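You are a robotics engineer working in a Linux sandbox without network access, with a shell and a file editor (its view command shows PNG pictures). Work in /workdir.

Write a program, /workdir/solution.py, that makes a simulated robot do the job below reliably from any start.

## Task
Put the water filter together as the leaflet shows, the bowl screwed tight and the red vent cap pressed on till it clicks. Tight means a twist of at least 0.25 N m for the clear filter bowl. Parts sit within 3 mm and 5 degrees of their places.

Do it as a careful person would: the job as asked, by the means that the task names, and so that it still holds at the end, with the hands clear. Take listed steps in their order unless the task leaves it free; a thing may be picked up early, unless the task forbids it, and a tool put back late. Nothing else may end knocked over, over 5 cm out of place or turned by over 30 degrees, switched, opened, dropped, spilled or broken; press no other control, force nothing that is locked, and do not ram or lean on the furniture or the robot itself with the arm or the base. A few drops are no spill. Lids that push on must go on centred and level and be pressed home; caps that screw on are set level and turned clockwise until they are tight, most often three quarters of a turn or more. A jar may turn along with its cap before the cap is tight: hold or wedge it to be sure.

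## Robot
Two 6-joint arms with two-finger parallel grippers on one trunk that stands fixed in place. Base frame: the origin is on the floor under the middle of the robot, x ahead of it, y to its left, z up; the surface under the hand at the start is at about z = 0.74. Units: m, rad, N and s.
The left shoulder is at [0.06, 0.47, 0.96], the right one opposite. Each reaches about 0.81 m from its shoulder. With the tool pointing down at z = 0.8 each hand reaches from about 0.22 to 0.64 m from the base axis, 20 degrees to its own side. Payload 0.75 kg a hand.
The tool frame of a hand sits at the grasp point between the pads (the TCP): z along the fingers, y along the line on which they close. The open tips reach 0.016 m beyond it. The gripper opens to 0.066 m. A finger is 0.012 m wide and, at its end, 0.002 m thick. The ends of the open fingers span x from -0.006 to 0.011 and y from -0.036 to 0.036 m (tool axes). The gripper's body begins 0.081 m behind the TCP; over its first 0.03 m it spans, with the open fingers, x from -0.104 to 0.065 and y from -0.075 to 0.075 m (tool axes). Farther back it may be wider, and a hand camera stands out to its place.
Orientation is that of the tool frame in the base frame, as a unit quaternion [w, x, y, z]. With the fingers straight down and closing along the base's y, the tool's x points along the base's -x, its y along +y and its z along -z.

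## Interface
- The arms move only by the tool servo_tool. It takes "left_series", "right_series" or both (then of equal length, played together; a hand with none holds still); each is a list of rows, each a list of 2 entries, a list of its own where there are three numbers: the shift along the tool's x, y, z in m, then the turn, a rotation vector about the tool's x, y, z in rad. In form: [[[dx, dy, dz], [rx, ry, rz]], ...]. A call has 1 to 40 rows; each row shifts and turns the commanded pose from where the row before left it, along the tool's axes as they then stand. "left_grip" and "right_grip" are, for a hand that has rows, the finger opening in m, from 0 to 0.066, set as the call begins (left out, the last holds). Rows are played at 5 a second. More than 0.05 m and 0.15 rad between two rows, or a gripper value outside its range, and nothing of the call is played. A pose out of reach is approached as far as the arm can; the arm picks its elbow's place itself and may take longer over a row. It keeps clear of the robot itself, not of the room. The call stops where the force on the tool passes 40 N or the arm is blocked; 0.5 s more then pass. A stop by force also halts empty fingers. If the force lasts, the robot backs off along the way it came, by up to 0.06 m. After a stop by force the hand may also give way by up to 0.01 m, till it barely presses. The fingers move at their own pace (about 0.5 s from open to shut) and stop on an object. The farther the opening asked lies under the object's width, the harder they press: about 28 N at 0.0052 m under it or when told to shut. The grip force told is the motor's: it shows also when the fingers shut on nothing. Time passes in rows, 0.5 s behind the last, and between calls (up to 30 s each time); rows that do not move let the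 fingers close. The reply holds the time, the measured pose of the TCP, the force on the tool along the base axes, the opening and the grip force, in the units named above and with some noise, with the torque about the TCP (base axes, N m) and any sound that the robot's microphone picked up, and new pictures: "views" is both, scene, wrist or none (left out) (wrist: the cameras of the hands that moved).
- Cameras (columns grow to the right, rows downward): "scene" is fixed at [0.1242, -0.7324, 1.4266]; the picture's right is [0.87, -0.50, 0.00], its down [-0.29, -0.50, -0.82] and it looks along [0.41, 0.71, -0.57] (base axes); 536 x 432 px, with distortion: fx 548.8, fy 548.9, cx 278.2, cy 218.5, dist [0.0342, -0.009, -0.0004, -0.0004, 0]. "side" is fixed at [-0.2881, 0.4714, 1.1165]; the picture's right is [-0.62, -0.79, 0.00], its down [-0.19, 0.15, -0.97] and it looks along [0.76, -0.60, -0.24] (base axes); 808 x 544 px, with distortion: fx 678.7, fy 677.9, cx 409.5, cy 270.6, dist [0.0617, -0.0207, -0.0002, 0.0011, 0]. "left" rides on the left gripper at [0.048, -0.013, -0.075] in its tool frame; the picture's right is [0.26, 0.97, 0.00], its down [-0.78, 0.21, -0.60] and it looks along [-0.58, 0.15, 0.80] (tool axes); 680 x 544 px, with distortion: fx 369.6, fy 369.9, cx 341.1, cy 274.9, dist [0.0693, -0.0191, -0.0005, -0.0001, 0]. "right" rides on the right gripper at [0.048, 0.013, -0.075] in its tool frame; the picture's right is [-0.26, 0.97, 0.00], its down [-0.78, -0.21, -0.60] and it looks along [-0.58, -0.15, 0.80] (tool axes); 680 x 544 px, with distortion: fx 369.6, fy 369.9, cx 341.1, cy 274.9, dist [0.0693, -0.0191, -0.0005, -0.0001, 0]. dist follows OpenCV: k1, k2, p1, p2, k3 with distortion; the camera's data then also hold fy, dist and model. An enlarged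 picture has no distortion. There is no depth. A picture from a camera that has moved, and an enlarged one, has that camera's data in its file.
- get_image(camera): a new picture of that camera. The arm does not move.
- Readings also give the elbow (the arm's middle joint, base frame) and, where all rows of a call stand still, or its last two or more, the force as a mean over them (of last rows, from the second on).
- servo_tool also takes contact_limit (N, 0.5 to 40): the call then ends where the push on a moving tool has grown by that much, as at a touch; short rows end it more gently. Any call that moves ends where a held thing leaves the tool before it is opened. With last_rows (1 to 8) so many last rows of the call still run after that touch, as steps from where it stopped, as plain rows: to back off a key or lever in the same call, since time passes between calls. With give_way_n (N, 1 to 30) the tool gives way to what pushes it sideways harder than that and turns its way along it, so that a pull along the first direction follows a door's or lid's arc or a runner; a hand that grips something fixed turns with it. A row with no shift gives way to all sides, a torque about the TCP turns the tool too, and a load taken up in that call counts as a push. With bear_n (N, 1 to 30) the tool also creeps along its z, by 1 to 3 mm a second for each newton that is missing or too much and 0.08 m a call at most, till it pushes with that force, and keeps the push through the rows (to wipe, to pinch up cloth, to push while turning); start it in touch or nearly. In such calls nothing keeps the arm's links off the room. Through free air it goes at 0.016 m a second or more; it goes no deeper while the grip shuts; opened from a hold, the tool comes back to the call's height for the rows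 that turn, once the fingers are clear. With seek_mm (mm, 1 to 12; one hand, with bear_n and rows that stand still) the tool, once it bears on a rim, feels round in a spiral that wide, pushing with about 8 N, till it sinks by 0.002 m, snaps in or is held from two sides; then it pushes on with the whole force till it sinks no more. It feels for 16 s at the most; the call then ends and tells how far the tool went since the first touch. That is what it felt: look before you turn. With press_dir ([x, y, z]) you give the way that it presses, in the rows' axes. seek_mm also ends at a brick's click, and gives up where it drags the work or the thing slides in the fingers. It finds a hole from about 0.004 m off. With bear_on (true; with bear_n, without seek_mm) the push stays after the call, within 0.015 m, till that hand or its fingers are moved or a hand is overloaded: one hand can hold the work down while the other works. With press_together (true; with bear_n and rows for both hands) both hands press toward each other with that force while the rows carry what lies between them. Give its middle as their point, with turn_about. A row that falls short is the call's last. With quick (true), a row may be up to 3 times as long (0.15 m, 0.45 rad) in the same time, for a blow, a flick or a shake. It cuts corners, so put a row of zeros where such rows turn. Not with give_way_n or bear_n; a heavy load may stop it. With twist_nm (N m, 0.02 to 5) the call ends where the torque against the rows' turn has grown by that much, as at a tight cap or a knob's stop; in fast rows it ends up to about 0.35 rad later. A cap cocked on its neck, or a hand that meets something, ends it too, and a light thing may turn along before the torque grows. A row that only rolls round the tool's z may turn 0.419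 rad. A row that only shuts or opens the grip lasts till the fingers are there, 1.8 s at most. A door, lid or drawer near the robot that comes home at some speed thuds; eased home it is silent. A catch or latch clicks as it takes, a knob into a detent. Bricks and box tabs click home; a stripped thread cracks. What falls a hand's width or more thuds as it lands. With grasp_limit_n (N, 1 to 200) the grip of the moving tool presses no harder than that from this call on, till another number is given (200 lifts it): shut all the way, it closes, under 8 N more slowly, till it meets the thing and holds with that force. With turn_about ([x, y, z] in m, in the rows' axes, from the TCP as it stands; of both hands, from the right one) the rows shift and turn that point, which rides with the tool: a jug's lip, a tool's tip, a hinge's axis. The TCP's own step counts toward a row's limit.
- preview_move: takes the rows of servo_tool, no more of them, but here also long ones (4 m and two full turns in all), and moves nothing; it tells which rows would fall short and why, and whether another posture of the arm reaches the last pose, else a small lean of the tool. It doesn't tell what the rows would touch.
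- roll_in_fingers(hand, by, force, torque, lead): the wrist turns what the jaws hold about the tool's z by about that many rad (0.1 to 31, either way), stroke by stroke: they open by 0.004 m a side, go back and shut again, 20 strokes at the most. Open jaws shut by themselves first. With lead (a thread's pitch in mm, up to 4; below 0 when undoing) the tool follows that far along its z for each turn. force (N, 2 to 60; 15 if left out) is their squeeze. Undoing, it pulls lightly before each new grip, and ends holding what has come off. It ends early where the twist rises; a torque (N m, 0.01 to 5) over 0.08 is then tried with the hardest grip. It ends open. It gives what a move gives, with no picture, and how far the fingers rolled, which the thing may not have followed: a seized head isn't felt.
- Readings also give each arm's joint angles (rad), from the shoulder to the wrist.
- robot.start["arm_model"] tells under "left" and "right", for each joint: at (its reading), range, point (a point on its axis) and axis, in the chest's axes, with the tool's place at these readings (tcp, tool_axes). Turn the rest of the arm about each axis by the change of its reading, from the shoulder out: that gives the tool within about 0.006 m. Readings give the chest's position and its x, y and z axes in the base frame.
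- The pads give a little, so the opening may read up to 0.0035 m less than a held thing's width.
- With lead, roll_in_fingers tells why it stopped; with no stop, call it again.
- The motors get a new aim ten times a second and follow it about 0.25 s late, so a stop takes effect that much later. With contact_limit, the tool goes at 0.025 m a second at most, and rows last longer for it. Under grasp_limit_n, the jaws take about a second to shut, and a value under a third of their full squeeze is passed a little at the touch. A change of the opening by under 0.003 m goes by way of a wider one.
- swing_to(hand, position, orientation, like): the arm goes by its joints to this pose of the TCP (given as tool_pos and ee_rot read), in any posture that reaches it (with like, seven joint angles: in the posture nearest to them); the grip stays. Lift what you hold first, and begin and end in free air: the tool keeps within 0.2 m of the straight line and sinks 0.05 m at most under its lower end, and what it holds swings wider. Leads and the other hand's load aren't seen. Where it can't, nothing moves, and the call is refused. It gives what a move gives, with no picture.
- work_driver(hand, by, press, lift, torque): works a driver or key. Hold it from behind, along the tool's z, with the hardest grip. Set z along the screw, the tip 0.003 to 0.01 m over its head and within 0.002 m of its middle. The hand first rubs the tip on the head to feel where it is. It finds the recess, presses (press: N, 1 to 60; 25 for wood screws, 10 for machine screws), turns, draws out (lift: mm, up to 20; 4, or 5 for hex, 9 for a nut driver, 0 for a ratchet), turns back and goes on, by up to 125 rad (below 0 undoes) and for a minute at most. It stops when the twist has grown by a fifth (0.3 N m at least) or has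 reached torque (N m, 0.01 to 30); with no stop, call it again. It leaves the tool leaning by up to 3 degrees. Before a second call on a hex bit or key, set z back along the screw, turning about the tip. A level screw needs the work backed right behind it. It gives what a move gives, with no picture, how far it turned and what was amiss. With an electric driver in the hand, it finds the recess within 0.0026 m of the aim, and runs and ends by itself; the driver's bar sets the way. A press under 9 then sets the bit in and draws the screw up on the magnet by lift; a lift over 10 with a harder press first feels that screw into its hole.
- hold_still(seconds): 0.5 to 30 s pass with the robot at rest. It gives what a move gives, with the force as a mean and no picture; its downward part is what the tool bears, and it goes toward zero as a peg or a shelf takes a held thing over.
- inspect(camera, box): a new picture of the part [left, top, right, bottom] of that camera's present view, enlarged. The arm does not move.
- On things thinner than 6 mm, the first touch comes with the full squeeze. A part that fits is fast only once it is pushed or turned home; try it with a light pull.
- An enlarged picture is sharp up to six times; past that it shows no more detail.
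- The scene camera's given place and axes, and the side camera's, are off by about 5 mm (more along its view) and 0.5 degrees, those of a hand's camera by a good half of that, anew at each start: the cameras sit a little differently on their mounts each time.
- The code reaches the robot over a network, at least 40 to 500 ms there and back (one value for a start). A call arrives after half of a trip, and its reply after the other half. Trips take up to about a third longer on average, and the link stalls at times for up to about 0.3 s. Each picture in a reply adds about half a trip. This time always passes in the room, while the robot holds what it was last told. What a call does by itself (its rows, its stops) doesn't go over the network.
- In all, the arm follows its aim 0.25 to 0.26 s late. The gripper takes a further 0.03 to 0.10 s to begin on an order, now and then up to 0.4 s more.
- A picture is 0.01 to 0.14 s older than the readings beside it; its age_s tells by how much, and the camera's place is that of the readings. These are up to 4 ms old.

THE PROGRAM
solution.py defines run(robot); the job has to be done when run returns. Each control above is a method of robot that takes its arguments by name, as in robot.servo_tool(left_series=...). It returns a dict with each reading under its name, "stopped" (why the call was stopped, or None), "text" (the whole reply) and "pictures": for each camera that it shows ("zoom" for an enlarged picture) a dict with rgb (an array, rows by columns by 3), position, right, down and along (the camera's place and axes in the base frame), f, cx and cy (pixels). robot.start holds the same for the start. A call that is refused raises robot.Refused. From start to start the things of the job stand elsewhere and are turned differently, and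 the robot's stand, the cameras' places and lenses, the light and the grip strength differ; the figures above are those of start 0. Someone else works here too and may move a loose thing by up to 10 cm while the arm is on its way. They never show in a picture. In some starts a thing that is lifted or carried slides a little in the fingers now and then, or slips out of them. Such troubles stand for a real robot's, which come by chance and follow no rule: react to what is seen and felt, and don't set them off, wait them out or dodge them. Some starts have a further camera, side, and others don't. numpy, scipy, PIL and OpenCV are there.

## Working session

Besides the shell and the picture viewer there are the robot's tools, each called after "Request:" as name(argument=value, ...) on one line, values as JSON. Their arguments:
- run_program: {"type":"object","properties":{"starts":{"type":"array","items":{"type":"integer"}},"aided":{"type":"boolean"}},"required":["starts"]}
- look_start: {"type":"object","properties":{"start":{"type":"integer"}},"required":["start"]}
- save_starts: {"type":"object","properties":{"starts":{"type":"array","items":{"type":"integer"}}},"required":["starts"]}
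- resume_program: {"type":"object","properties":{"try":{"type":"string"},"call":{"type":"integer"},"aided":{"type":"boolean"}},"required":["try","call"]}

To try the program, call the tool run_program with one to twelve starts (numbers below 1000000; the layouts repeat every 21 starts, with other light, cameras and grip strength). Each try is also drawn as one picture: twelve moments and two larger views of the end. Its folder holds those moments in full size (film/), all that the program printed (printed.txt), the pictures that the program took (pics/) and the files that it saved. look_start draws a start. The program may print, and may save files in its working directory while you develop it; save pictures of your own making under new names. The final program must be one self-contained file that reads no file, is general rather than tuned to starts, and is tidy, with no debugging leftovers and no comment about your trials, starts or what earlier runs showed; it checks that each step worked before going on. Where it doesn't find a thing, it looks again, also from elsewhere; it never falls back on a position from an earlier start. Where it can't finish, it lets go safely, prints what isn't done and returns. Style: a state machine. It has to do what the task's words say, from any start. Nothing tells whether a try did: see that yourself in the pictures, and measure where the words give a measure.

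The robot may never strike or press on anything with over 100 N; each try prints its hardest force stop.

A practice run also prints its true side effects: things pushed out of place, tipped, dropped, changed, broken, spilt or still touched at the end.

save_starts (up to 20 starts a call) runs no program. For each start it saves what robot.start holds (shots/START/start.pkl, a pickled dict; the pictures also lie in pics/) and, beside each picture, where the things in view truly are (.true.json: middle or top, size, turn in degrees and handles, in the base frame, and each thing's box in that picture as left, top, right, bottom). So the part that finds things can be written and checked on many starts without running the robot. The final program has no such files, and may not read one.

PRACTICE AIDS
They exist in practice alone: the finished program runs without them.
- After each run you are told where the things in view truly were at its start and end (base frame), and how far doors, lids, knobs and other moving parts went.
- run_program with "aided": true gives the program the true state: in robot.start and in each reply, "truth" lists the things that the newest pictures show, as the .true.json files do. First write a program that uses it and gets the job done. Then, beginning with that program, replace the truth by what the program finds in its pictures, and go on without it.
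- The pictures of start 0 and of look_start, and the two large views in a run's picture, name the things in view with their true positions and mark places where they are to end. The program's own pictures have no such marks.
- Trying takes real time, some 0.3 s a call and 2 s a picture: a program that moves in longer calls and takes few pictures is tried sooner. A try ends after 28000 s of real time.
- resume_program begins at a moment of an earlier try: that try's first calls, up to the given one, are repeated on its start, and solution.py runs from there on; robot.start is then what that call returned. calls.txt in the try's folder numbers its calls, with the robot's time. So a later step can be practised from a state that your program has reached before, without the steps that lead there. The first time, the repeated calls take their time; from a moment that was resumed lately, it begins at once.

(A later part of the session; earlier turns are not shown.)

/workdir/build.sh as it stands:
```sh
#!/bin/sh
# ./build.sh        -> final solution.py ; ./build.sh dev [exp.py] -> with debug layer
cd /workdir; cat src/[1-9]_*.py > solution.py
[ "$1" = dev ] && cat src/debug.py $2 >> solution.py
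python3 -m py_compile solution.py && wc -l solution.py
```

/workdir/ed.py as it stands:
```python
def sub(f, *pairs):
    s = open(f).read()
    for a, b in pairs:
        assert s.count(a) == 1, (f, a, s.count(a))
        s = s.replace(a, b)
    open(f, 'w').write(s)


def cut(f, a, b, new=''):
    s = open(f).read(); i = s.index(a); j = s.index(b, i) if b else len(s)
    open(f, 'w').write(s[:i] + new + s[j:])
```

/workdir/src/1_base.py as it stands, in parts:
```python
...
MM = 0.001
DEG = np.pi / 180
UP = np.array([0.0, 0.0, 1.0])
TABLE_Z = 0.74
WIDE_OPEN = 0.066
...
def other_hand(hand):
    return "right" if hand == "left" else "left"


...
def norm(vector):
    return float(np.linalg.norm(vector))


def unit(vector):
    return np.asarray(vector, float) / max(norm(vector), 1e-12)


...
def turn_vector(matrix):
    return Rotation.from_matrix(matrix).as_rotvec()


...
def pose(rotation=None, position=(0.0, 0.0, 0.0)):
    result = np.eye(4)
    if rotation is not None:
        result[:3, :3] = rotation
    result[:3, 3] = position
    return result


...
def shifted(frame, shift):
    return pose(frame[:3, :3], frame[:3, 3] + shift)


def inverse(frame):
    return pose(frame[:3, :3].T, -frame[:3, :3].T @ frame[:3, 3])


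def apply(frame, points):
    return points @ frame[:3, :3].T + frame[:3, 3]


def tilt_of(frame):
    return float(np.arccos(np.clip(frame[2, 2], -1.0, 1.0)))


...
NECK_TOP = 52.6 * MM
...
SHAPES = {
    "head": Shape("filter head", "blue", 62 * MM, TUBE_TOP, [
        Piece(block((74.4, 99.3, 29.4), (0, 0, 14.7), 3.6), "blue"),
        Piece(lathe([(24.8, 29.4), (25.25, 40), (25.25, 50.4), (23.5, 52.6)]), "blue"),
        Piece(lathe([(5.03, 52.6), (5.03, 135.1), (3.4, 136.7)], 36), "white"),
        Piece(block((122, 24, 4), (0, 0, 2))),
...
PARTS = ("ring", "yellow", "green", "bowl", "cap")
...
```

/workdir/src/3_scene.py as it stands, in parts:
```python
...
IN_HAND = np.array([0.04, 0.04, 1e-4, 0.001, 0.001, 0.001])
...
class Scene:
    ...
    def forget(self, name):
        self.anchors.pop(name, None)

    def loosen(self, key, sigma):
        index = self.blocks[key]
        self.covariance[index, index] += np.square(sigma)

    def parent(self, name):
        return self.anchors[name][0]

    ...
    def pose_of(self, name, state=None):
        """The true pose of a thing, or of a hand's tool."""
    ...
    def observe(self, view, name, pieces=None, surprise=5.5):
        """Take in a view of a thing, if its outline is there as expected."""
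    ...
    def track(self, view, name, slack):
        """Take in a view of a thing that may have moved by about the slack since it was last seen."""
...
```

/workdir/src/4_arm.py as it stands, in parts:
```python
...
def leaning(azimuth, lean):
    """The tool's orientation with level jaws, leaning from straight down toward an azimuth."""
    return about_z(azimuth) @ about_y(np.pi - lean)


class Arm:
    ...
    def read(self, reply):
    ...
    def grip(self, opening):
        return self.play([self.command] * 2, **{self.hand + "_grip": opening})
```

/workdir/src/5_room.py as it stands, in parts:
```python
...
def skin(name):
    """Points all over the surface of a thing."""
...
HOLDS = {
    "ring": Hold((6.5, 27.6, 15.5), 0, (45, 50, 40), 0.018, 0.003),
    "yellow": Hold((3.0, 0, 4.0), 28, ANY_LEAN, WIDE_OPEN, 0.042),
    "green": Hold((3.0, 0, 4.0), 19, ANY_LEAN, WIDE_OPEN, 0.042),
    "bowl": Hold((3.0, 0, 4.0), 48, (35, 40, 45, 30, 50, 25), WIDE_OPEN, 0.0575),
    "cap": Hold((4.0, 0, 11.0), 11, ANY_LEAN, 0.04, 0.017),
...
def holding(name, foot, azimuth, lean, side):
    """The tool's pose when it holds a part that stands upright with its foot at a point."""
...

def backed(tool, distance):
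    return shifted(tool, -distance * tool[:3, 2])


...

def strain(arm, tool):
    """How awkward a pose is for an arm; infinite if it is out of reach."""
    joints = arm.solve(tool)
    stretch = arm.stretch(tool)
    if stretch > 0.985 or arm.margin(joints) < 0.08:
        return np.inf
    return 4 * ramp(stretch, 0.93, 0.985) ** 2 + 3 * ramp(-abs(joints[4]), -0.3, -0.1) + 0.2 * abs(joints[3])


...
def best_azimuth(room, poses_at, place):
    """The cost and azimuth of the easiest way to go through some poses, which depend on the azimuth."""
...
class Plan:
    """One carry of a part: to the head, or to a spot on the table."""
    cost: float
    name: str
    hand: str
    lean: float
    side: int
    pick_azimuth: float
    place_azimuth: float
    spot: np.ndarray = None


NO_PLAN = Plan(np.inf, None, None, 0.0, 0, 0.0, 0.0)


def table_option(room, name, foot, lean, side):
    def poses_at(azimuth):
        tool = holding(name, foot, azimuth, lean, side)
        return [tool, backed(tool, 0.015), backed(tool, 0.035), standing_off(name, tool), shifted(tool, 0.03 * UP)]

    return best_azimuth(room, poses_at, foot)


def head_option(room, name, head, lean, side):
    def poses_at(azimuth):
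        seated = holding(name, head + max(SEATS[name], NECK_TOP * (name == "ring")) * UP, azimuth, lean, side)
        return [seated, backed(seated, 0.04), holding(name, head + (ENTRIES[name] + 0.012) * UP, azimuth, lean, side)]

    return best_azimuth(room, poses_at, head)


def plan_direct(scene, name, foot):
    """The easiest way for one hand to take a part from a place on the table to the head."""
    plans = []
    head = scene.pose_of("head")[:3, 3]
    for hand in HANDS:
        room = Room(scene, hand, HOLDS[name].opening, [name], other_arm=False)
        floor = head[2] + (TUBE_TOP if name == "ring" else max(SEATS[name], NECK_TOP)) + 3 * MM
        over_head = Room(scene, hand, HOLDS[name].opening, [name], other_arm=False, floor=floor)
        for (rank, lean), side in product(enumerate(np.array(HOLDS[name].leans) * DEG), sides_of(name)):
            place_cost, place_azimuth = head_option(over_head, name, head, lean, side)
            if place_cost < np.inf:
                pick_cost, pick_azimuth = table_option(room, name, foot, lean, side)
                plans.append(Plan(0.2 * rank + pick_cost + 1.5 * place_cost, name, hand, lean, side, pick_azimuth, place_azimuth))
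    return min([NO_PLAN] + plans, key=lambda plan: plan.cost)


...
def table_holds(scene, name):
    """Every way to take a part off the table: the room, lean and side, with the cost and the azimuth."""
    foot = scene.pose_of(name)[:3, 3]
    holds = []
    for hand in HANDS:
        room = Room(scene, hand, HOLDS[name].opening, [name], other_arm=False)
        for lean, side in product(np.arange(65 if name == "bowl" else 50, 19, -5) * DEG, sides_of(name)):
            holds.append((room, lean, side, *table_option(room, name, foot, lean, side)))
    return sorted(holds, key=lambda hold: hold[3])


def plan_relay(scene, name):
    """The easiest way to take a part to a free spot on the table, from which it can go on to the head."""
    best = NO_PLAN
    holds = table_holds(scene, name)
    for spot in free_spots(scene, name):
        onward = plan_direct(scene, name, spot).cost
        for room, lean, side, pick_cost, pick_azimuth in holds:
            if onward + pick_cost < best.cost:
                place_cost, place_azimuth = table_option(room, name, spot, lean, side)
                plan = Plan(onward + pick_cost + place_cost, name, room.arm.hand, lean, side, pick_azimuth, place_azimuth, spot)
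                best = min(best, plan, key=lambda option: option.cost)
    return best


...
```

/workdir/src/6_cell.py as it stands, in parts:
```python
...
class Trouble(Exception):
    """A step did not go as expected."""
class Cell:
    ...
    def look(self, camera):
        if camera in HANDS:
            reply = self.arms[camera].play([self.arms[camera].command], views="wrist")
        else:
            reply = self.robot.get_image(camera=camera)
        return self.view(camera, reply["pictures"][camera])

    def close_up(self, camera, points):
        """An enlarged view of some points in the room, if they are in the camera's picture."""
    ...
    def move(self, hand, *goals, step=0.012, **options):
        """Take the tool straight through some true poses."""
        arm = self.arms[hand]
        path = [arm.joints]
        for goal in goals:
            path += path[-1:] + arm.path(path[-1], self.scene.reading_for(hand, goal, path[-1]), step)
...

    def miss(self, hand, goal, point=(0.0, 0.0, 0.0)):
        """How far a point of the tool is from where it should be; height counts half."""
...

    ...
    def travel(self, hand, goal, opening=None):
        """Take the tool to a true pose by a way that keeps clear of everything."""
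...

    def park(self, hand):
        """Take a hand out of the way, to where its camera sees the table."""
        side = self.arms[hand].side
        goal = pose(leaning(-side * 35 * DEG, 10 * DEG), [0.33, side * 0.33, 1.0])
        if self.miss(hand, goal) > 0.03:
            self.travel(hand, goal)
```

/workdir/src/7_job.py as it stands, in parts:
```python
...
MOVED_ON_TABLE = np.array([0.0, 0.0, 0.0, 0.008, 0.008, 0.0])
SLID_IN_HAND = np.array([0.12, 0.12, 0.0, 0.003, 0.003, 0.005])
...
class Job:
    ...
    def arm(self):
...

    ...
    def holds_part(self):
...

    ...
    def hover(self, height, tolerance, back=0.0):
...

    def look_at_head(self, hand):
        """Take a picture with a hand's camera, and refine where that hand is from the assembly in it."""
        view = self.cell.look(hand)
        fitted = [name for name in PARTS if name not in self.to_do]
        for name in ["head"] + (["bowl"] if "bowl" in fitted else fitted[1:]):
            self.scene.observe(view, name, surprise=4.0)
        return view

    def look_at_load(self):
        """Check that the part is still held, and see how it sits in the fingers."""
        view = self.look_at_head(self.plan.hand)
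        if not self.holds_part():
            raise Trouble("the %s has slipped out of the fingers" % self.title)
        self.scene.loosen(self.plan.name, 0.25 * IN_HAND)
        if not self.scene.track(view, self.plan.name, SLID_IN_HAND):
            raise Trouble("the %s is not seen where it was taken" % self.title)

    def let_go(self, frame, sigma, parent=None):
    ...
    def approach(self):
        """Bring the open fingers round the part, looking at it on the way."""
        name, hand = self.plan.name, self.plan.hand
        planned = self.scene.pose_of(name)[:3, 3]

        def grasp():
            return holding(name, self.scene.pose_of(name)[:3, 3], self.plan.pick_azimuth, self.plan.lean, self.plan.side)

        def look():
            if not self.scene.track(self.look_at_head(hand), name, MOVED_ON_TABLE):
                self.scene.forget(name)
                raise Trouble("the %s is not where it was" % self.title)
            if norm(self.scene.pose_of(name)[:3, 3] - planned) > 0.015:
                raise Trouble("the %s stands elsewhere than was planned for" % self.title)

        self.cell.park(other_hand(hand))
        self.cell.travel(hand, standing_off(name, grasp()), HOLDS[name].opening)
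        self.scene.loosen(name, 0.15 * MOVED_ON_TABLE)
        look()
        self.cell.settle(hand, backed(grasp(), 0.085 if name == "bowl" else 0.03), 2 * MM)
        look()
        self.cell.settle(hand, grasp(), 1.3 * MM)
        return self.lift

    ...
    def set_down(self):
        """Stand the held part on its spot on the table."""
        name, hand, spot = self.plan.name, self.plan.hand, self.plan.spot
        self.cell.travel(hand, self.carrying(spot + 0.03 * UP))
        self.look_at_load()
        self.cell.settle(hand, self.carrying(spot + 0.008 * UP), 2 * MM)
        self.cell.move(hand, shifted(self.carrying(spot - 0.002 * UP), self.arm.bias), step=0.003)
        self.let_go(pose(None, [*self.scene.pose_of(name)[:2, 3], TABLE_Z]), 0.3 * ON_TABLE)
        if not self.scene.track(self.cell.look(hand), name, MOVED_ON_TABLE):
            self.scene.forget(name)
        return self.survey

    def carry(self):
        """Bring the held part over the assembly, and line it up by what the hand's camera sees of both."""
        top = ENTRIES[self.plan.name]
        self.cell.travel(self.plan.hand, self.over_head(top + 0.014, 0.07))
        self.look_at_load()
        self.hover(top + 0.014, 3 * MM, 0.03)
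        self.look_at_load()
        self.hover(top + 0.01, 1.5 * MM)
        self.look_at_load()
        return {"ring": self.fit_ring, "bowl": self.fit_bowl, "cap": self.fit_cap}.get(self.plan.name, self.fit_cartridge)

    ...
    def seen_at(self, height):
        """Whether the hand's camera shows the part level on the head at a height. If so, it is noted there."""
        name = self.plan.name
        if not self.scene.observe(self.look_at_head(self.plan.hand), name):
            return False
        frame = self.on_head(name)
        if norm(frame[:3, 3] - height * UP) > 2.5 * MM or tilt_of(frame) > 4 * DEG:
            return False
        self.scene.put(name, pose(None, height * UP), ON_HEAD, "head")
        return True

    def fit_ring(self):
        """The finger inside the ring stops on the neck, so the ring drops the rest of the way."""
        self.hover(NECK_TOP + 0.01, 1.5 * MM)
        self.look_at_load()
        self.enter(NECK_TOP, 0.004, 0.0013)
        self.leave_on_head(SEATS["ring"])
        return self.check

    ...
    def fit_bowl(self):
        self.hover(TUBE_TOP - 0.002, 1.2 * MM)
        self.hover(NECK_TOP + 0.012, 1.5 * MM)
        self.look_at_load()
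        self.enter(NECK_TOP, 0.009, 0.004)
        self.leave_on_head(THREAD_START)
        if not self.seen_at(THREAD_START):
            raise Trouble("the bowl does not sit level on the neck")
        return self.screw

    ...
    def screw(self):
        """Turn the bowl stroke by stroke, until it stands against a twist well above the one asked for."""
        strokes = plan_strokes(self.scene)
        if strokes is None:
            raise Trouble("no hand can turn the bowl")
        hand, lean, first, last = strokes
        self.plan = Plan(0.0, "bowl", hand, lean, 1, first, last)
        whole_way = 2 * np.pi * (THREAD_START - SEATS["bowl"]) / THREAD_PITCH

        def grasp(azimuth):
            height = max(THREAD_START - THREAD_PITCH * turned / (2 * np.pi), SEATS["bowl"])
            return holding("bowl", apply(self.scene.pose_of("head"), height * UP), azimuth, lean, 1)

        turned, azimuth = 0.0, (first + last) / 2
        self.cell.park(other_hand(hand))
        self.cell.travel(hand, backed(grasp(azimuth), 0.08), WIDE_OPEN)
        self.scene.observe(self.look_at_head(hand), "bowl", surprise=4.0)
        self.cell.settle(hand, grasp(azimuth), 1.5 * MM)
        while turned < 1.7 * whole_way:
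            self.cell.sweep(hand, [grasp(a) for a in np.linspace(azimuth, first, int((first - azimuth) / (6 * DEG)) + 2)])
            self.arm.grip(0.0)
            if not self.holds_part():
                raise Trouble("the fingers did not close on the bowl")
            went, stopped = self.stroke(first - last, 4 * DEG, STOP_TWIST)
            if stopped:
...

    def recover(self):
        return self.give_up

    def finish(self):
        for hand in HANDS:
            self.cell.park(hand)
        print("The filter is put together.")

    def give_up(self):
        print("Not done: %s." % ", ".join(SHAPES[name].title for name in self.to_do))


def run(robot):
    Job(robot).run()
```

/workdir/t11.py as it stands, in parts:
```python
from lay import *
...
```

View /workdir/tmp/a.png

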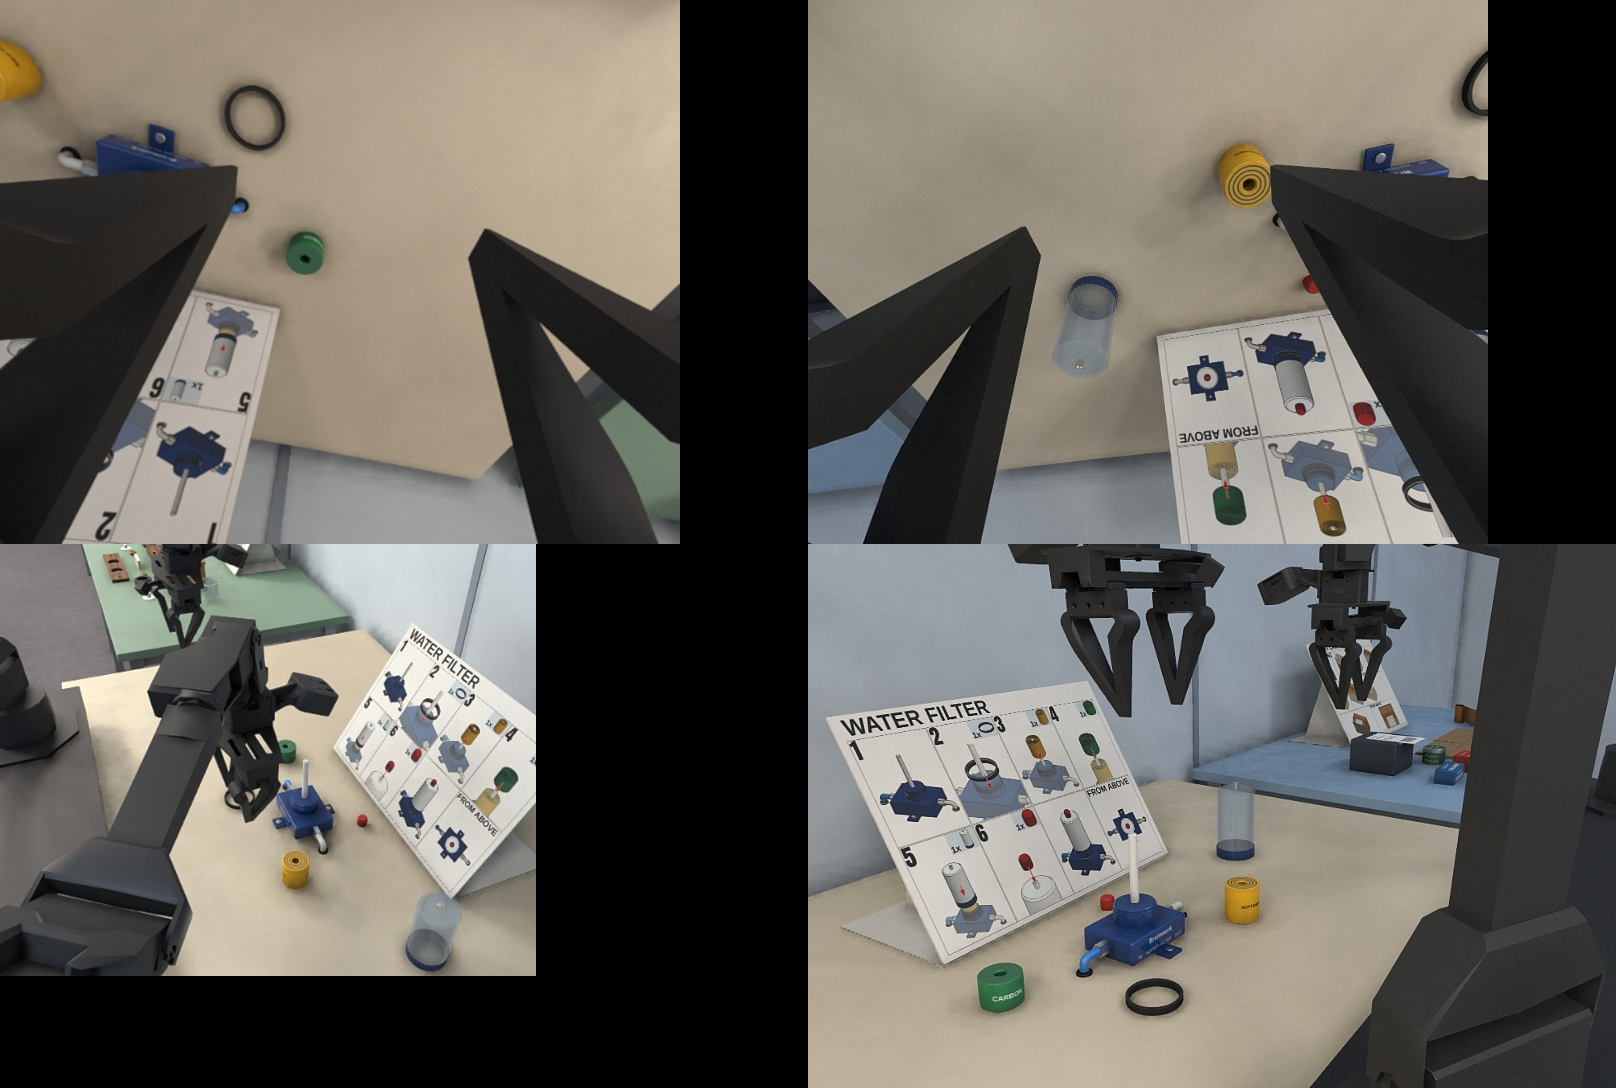

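```bash
cd /workdir; cat > tmp/p.py <<'E'
from ed import *
cut('src/5_room.py','def backed(tool, distance):','def strain(arm, tool):','''def backed(tool, distance, steep=False):
    """The tool drawn back along its fingers or, if steep, straight up."""
    return shifted(tool, distance * (UP if steep else -tool[:3, 2]))


def standing_off(name, tool, steep):
    """The pose from which a hand looks at a part before it comes down on it."""
    rise = TABLE_Z + SHAPES[name].height + 0.03 - tool[2, 3]
    return backed(tool, max(rise, 0.045) if steep else max(rise / -tool[2, 2], 0.06), steep)


''')
cut('src/5_room.py','def table_option(','def head_option(','''def table_option(room, name, foot, lean, side):
    """The cost and azimuth of the easiest way to a part on the table, and whether that way is steep."""
    def option(steep):
        def poses_at(azimuth):
            tool = holding(name, foot, azimuth, lean, side)
            return [tool, backed(tool, 0.015, steep), backed(tool, 0.035, steep), standing_off(name, tool, steep), backed(tool, 0.03, True)]

        cost, azimuth = best_azimuth(room, poses_at, foot)
        return cost + steep, azimuth, steep

    along = option(False)
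    return along if along[0] < 2.5 or lean > 41 * DEG else min(along, option(True), key=lambda way: way[0])


''')
sub('src/5_room.py',
('''    place_azimuth: float
    spot''','''    steep: bool
    place_azimuth: float
    spot'''),
('Plan(np.inf, None, None, 0.0, 0, 0.0, 0.0)','Plan(np.inf, None, None, 0.0, 0, 0.0, False, 0.0)'),
('''                pick_cost, pick_azimuth = table_option(room, name, foot, lean, side)
                plans.append(Plan(0.2 * rank + pick_cost + 1.5 * place_cost, name, hand, lean, side, pick_azimuth, place_azimuth))''',
'''                pick_cost, *pick = table_option(room, name, foot, lean, side)
                plans.append(Plan(0.2 * rank + pick_cost + 1.5 * place_cost, name, hand, lean, side, *pick, place_azimuth))'''),
('for room, lean, side, pick_cost, pick_azimuth in holds:','for room, lean, side, pick_cost, *pick in holds:'),
('place_cost, place_azimuth = table_option(room, name, spot, lean, side)','place_cost, place_azimuth, _ = table_option(room, name, spot, lean, side)'),
('lean, side, pick_azimuth, place_azimuth, spot)','lean, side, *pick, place_azimuth, spot)'),
('with the cost and the azimuth."""','with the table option for these."""'),
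)
cut('src/6_cell.py','    def park(self, hand):','\0','') if False else None
s=open('src/6_cell.py').read(); s=s[:s.index('    def park(self, hand):')]+'''    def park(self, hand):
        """Take a hand out of the way, to where its camera sees the table and, once it is found, the head."""
        side = self.arms[hand].side
        place = np.array([0.33, side * 0.33, 1.0])
        rotation = leaning(-side * 35 * DEG, 10 * DEG)
        if "head" in self.scene.anchors:
            head = self.scene.pose_of("head")[:3, 3]
            place -= max(0.24 - norm((head - place)[:2]), 0.0) * unit((head - place) * [1, 1, 0])
            rotation = leaning(np.arctan2(*(head - place)[1::-1]), 20 * DEG)
        if self.miss(hand, pose(rotation, place)) > 0.005 + 0.02 * (tilt_of(inverse(pose(rotation)) @ self.scene.pose_of(hand)) < 5 * DEG):
            self.travel(hand, pose(rotation, place), WIDE_OPEN)
'''
s=s.replace('''        if self.miss(hand, pose(rotation, place)) > 0.005 + 0.02 * (tilt_of(inverse(pose(rotation)) @ self.scene.pose_of(hand)) < 5 * DEG):
            self.travel(hand, pose(rotation, place), WIDE_OPEN)
''','''        away = inverse(pose(rotation, place)) @ self.scene.pose_of(hand)
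        if norm(away[:3, 3]) > 0.03 or norm(turn_vector(away[:3, :3])) > 5 * DEG:
            self.travel(hand, pose(rotation, place), WIDE_OPEN)
''')
open('src/6_cell.py','w').write(s)
sub('src/7_job.py',
('''    def look_at_head(self, hand):
        """Take a picture with a hand's camera, and refine where that hand is from the assembly in it."""
        view = self.cell.look(hand)
        fitted = [name for name in PARTS if name not in self.to_do]
        for name in ["head"] + (["bowl"] if "bowl" in fitted else fitted[1:]):
            self.scene.observe(view, name, surprise=4.0)
        return view

    def look_at_load(self):
        """Check that the part is still held, and see how it sits in the fingers."""
        view = self.look_at_head(self.plan.hand)
        if not self.holds_part():
            raise Trouble("the %s has slipped out of the fingers" % self.title)
        self.scene.loosen(self.plan.name, 0.25 * IN_HAND)
        if not self.scene.track(view, self.plan.name, SLID_IN_HAND):
            raise Trouble("the %s is not seen where it was taken" % self.title)
''','''    def find_bearings(self, view):
        """Refine where a view's camera is from the assembly in it."""
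        fitted = [name for name in PARTS if name not in self.to_do]
        for name in ["head"] + (["bowl"] if "bowl" in fitted else fitted[1:]):
            self.scene.observe(view, name, surprise=4.0)
        return view

    def own_view(self):
        return self.find_bearings(self.cell.look(self.plan.hand))

    def side_view(self):
        """A close view of the assembly and the part from the idle hand, or None."""
        points = np.vstack([apply(self.scene.pose_of(name), skin(name)) for name in ("head", self.plan.name)])
        view = self.cell.close_up(other_hand(self.plan.hand), points)
        return view and self.find_bearings(view)

    def look_at_load(self, from_side=False):
        """Check that the part is still held, and see how it sits in the fingers."""
        name = self.plan.name
        view = self.own_view()
        if not self.holds_part():
            raise Trouble("the %s has slipped out of the fingers" % self.title)
        self.scene.loosen(name, 0.25 * IN_HAND)
        seen = self.scene.track(view, name, SLID_IN_HAND)
        view = self.side_view() if from_side or not seen else None
        if not (view and self.scene.track(view, name, SLID_IN_HAND) or seen):
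            raise Trouble("the %s is not seen where it was taken" % self.title)
'''),
('self.scene.track(self.look_at_head(hand), name, MOVED_ON_TABLE)','self.scene.track(self.own_view(), name, MOVED_ON_TABLE)'),
('standing_off(name, grasp()), HOLDS','standing_off(name, grasp(), self.plan.steep), HOLDS'),
('0.085 if name == "bowl" else 0.03), 2 * MM)','0.085 if name == "bowl" else 0.03, self.plan.steep), 2 * MM)'),
('''        self.hover(top + 0.014, 3 * MM, 0.03)
        self.look_at_load()
        self.hover(top + 0.01, 1.5 * MM)
        self.look_at_load()
''','''        self.hover(top + 0.012, 2 * MM)
        self.look_at_load(from_side=True)
'''),
('''step=0.003)
            self.look_at_load()
''','''step=0.003)
            self.look_at_load(from_side=True)
'''),
('''        if not self.scene.observe(self.look_at_head(self.plan.hand), name):
            return False
''','''        if not any([self.scene.observe(view, name) for view in (self.own_view(), self.side_view()) if view]):
            return False
'''),
('''        self.hover(NECK_TOP + 0.01, 1.5 * MM)
        self.look_at_load()
''','''        self.hover(NECK_TOP + 0.01, 1.5 * MM)
        self.look_at_load(from_side=True)
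'''),
('''        self.hover(NECK_TOP + 0.012, 1.5 * MM)
        self.look_at_load()
''','''        self.hover(NECK_TOP + 0.012, 1.5 * MM)
        self.look_at_load(from_side=True)
'''),
('Plan(0.0, "bowl", hand, lean, 1, first, last)','Plan(0.0, "bowl", hand, lean, 1, first, False, last)'),
('self.scene.observe(self.look_at_head(hand), "bowl", surprise=4.0)','self.scene.observe(self.own_view(), "bowl", surprise=4.0)'),
('''    def recover(self):
        return self.give_up
''','''    def recover(self):
        """Free the hand, putting down what it holds, and look over the table anew."""
        name, hand = self.plan.name, self.plan.hand
        if hand is None:
            return self.survey
        in_hand = name in self.scene.anchors and self.scene.parent(name) == hand
        if in_hand and self.holds_part():
            return self.give_up
        if in_hand:
            self.scene.forget(name)
        if name in self.scene.anchors and self.scene.parent(name) == "head":
            return self.give_up
        self.arm.grip(HOLDS[name].opening)
        self.cell.move(hand, backed(self.tool, 0.04, True))
        self.cell.park(hand)
        return self.survey
'''),
)
E
python3 tmp/p.py; ./build.sh dev; OMP_NUM_THREADS=1 python3 t11.py 13 7
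```

```text
1974 solution.py
13 r l45/-32 0.8 | c* l35/-4 3.9 | y l30/-48 0.0 | g l30/-39 0.4 | b* r20/29 1.5 | b l35/-83 1.5 | [l 35 80] | c l30/-58 0.0 cpu 14
7 r l50/-35 4.8 | y r30/78 1.0 | g l45/-33 1.4 | b r35/51 0.9 | [r 35 80] | c r40/36 0.9 cpu 13
```

Request:
run_program(starts=[1,4], aided=true)

```text
start 1: the program ran to its end; ended at 632 s after 249 calls; force stops 0; side effects: none; picture: runs/023_start1/film.png
truly, at the start (base frame, m): black seal ring middle [0.425, -0.067, 0.744], turned 76.0 degrees; yellow softener cartridge middle [0.362, -0.223, 0.764], turned 169.0 degrees; green carbon cartridge middle [0.48, 0.314, 0.756], turned 60.0 degrees; clear filter bowl middle [0.584, -0.244, 0.799], turned -175.0 degrees; red vent cap middle [0.516, 0.242, 0.748], turned 163.0 degrees
truly, at the end (base frame, m): black seal ring middle [0.52, -0.049, 0.774], turned 82.0 degrees; yellow softener cartridge middle [0.521, -0.05, 0.817], turned -158.0 degrees; green carbon cartridge middle [0.521, -0.05, 0.857], turned 31.0 degrees; clear filter bowl middle [0.52, -0.05, 0.838], turned -150.0 degrees; red vent cap middle [0.52, -0.05, 0.896], turned 142.0 degrees
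601.3]    mv left to [514. -47. 924.] err [-0.4  2.2 -0.8] deg [0.3 0.3 0. ] b [ 0.9 -0.8 -0.3] F [-1  3 -2] M [0.06 0.15 0.  ] op 16.9/31
[236 604.2]    mv left to [514. -47. 924.] err [-1.3  0.3 -1.6] deg [0.2 0.3 0.1] b [ 0.7 -1.5  0.3] F [-2  0 -2] M [ 0.   -0.16 -0.02] op 16.9/31
[237 607.3]    mv left to [514. -47. 925.] err [-1.8  1.1 -1.4] deg [ 0.   0.5 -0.2] b [ 1.1 -1.   1. ] F [-5  5 -3] M [-0.16 -0.22 -0.03] op 16.9/31
[238 610.9]    mv left to [514. -47. 912.] err [-0.7  0.6  0.5] deg [0.2 0.  0. ] b [ 1.5 -1.   1.2] F [ 5 -6  1] M [0.15 0.27 0.02] op 16.9/31
[239 612.0]      obs head left ok sup 1.00 n 16 sur 0.0 d(mm) [ 0.  0. -0.] rot 0.0
[239 612.0]      obs bowl left ok sup 0.85 n 99 sur 0.6 d(mm) [-0.1  0.   0.1] rot 0.1
[239 612.0]      obs cap left ok sup 0.66 n 25 sur 0.7 d(mm) [-0.7  0.2  0.1] rot 0.1
[240 612.0]      obs head right* ok sup 0.91 n 119 sur 0.8 d(mm) [0.2 0.1 0.3] rot 0.0
[240 612.0]      obs bowl right* ok sup 0.89 n 126 sur 1.1 d(mm) [ 0.1  0.2 -0.1] rot 0.1
[240 612.0]      obs cap right* ok sup 0.97 n 36 sur 0.7 d(mm) [-1.2 -5.1  2.1] rot 0.1
[240 612.0]   >> cap est [518.  -51.4 900. ] tilt 0.2 foot-head [  0.7  -0.5 151.5] | true(240) [521. -50. 901.] tilt 0 yaw 141.0
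[241 615.2]    mv left to [515. -47. 907.] err [-1.1  0.4  1.8] deg [-0.1  0.1 -0.1] b [ 1.5 -1.   1.2] F [-5  4  0] M [-0.12 -0.18 -0.05] op 16.9/31
[242 617.2]    !! servo_tool None ['heard: snap']
[246 624.7]    mv left to [481. -10. 944.] err [-1.4 -0.4 -1.4] deg [ 0.2  0.2 -0.2] b [ 1.5 -1.   1.2] F [ 0  1 -4] M [-0.23 -0.08  0.  ] op 40.0/0
[246 624.7] STATE check cap left 
[247 625.8]      obs bowl left ok sup 0.82 n 74 sur 1.0 d(mm) [-0.1 -0.   0.2] rot 0.1
[248 625.8]      obs head right* ok sup 0.90 n 122 sur 0.8 d(mm) [0.1 0.2 0.3] rot 0.0
[248 625.8]      obs bowl right* ok sup 0.88 n 120 sur 1.3 d(mm) [ 0.1  0.1 -0.1] rot 0.2
[248 625.8]      obs cap left ok sup 0.95 n 42 sur 0.8 d(mm) [-0.7  0.4  0.7] rot 0.4
[248 625.8]      obs cap right* ok sup 0.84 n 43 sur 1.0 d(mm) [ 0.5 -0.4 -0. ] rot 0.8
[248 625.8]   >> cap est [517.4 -50.9 895.4] tilt 0.0 foot-head [ -0.   -0.  146.9] | true(248) [520. -50. 896.] tilt 0 yaw 142.0
Fitted: red vent cap.
[248 625.8] STATE finish cap left 
[249 631.4]    mv left to [ 330.  330. 1000.] err [0.2 0.5 0.3] deg [ 0.1  0.1 -0.3] b [ 1.5 -1.   1.2] F [-1  0 -2] M [ 0.1  -0.17 -0.02] op 65.9/0
[249 631.4]    travel left q [-0.31 -0.33  2.15 -0.29  1.07  0.93] op 65.9 cpu 0.1
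The filter is put together.

start 4: the program ran to its end; ended at 604 s after 303 calls; force stops 14, the hardest at 40 N; side effects: none; picture: runs/023_start4/film.png
truly, at the start (base frame, m): black seal ring middle [0.496, -0.176, 0.744], turned 107.0 degrees; yellow softener cartridge middle [0.396, 0.061, 0.764], turned 160.0 degrees; green carbon cartridge middle [0.373, 0.256, 0.756], turned 98.0 degrees; clear filter bowl middle [0.48, -0.282, 0.799], turned -53.0 degrees; red vent cap middle [0.451, 0.329, 0.748], turned 8.0 degrees
truly, at the end (base frame, m): black seal ring middle [0.571, 0.0, 0.774], turned 119.0 degrees; yellow softener cartridge middle [0.57, -0.001, 0.817], turned 121.0 degrees; green carbon cartridge middle [0.57, -0.001, 0.857], turned 90.0 degrees; clear filter bowl middle [0.57, 0.0, 0.838], turned -30.0 degrees; red vent cap middle [0.57, 0.0, 0.896], turned -11.0 degrees
mm) [-0.4  0.2  0.1] rot 0.4
[291 583.6]      obs head right* ok sup 0.94 n 118 sur 0.5 d(mm) [0.  0.2 0. ] rot 0.0
[291 583.6]      obs bowl right* ok sup 0.83 n 123 sur 1.6 d(mm) [-0.1 -0.3  0. ] rot 0.2
[291 583.6]      obs cap right* ok sup 1.00 n 33 sur 1.1 d(mm) [-1.4 -6.3  2. ] rot 0.1
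[291 583.6]   >> cap est [570.9  -1.2 903.9] tilt 0.7 foot-head [  0.6  -0.7 155.4] | true(291) [571.  -1. 904.] tilt 1 yaw -11.0
[292 587.6]    mv left to [566.   3. 913.] err [-0.5 -0.6  0.4] deg [ 0.1  0.  -0. ] b [ 0.   0.3 -0.1] F [ 8 -8 -1] M [ 0.17  0.08 -0.01] op 17.0/33
[293 588.4]      obs head left ok sup 1.00 n 18 sur 0.5 d(mm) [-0.  -0.1  0. ] rot 0.0
[293 588.4]      obs bowl left ok sup 0.84 n 98 sur 1.8 d(mm) [-0.3  0.3  0.1] rot 0.1
[293 588.4]      obs cap left ok sup 0.67 n 31 sur 0.3 d(mm) [-0.5  0.1  0.2] rot 0.1
[294 588.4]      obs head right* ok sup 0.94 n 120 sur 0.5 d(mm) [-0.   0.2  0. ] rot 0.0
[294 588.4]      obs bowl right* ok sup 0.84 n 118 sur 1.4 d(mm) [-0.1 -0.2  0.1] rot 0.1
[294 588.4]      obs cap right* ok sup 1.00 n 34 sur 1.2 d(mm) [-1.4 -6.5  2.1] rot 0.2
[294 588.4]   >> cap est [569.7  -0.8 898.7] tilt 0.1 foot-head [ -0.7  -0.1 150.2] | true(294) [570.   0. 899.] tilt 1 yaw -11.0
[295 590.6]    mv left to [567.   3. 908.] err [-0.3 -0.   3.4] deg [ 0.1 -0.1 -0.3] b [ 0.   0.3 -0.1] F [-3  3  0] M [0.   0.19 0.04] op 17.0/33
[296 592.2]    !! servo_tool None ['heard: snap']
[300 598.5]    mv left to [534.  34. 948.] err [-0.2 -0.7 -0.7] deg [ 0.3  0.  -0.2] b [ 0.   0.3 -0.1] F [ 5 -5 -1] M [ 0.1  -0.01 -0.01] op 40.0/0
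[300 598.5] STATE check cap left 
[301 599.2]      obs bowl left ok sup 0.97 n 87 sur 1.4 d(mm) [-0.1  0.3  0.2] rot 0.1
[302 599.2]      obs head right* ok sup 0.94 n 122 sur 0.6 d(mm) [0.  0.2 0.1] rot 0.0
[302 599.2]      obs bowl right* ok sup 0.85 n 114 sur 1.4 d(mm) [-0.1 -0.3  0.1] rot 0.1
[302 599.2]      obs cap left ok sup 1.00 n 46 sur 0.6 d(mm) [-0.5  0.3  0.6] rot 0.3
[302 599.2]      obs cap right* ok sup 1.00 n 49 sur 0.6 d(mm) [ 0.2 -0.3 -0.2] rot 0.3
[302 599.2]   >> cap est [570.4  -0.7 895.4] tilt 0.0 foot-head [  0.   -0.  146.9] | true(302) [570.   0. 896.] tilt 0 yaw -11.0
Fitted: red vent cap.
[302 599.2] STATE finish cap left 
[303 603.8]    mv left to [ 330.  330. 1000.] err [ 0.8  0.5 -0.3] deg [ 0.1  0.1 -0.2] b [ 0.   0.3 -0.1] F [-1  0 -1] M [-0.01 -0.22  0.02] op 65.9/0
[303 603.8]    travel left q [-0.36 -0.35  2.17 -0.2   1.03  0.64] op 65.9 cpu 0.1
The filter is put together.
```

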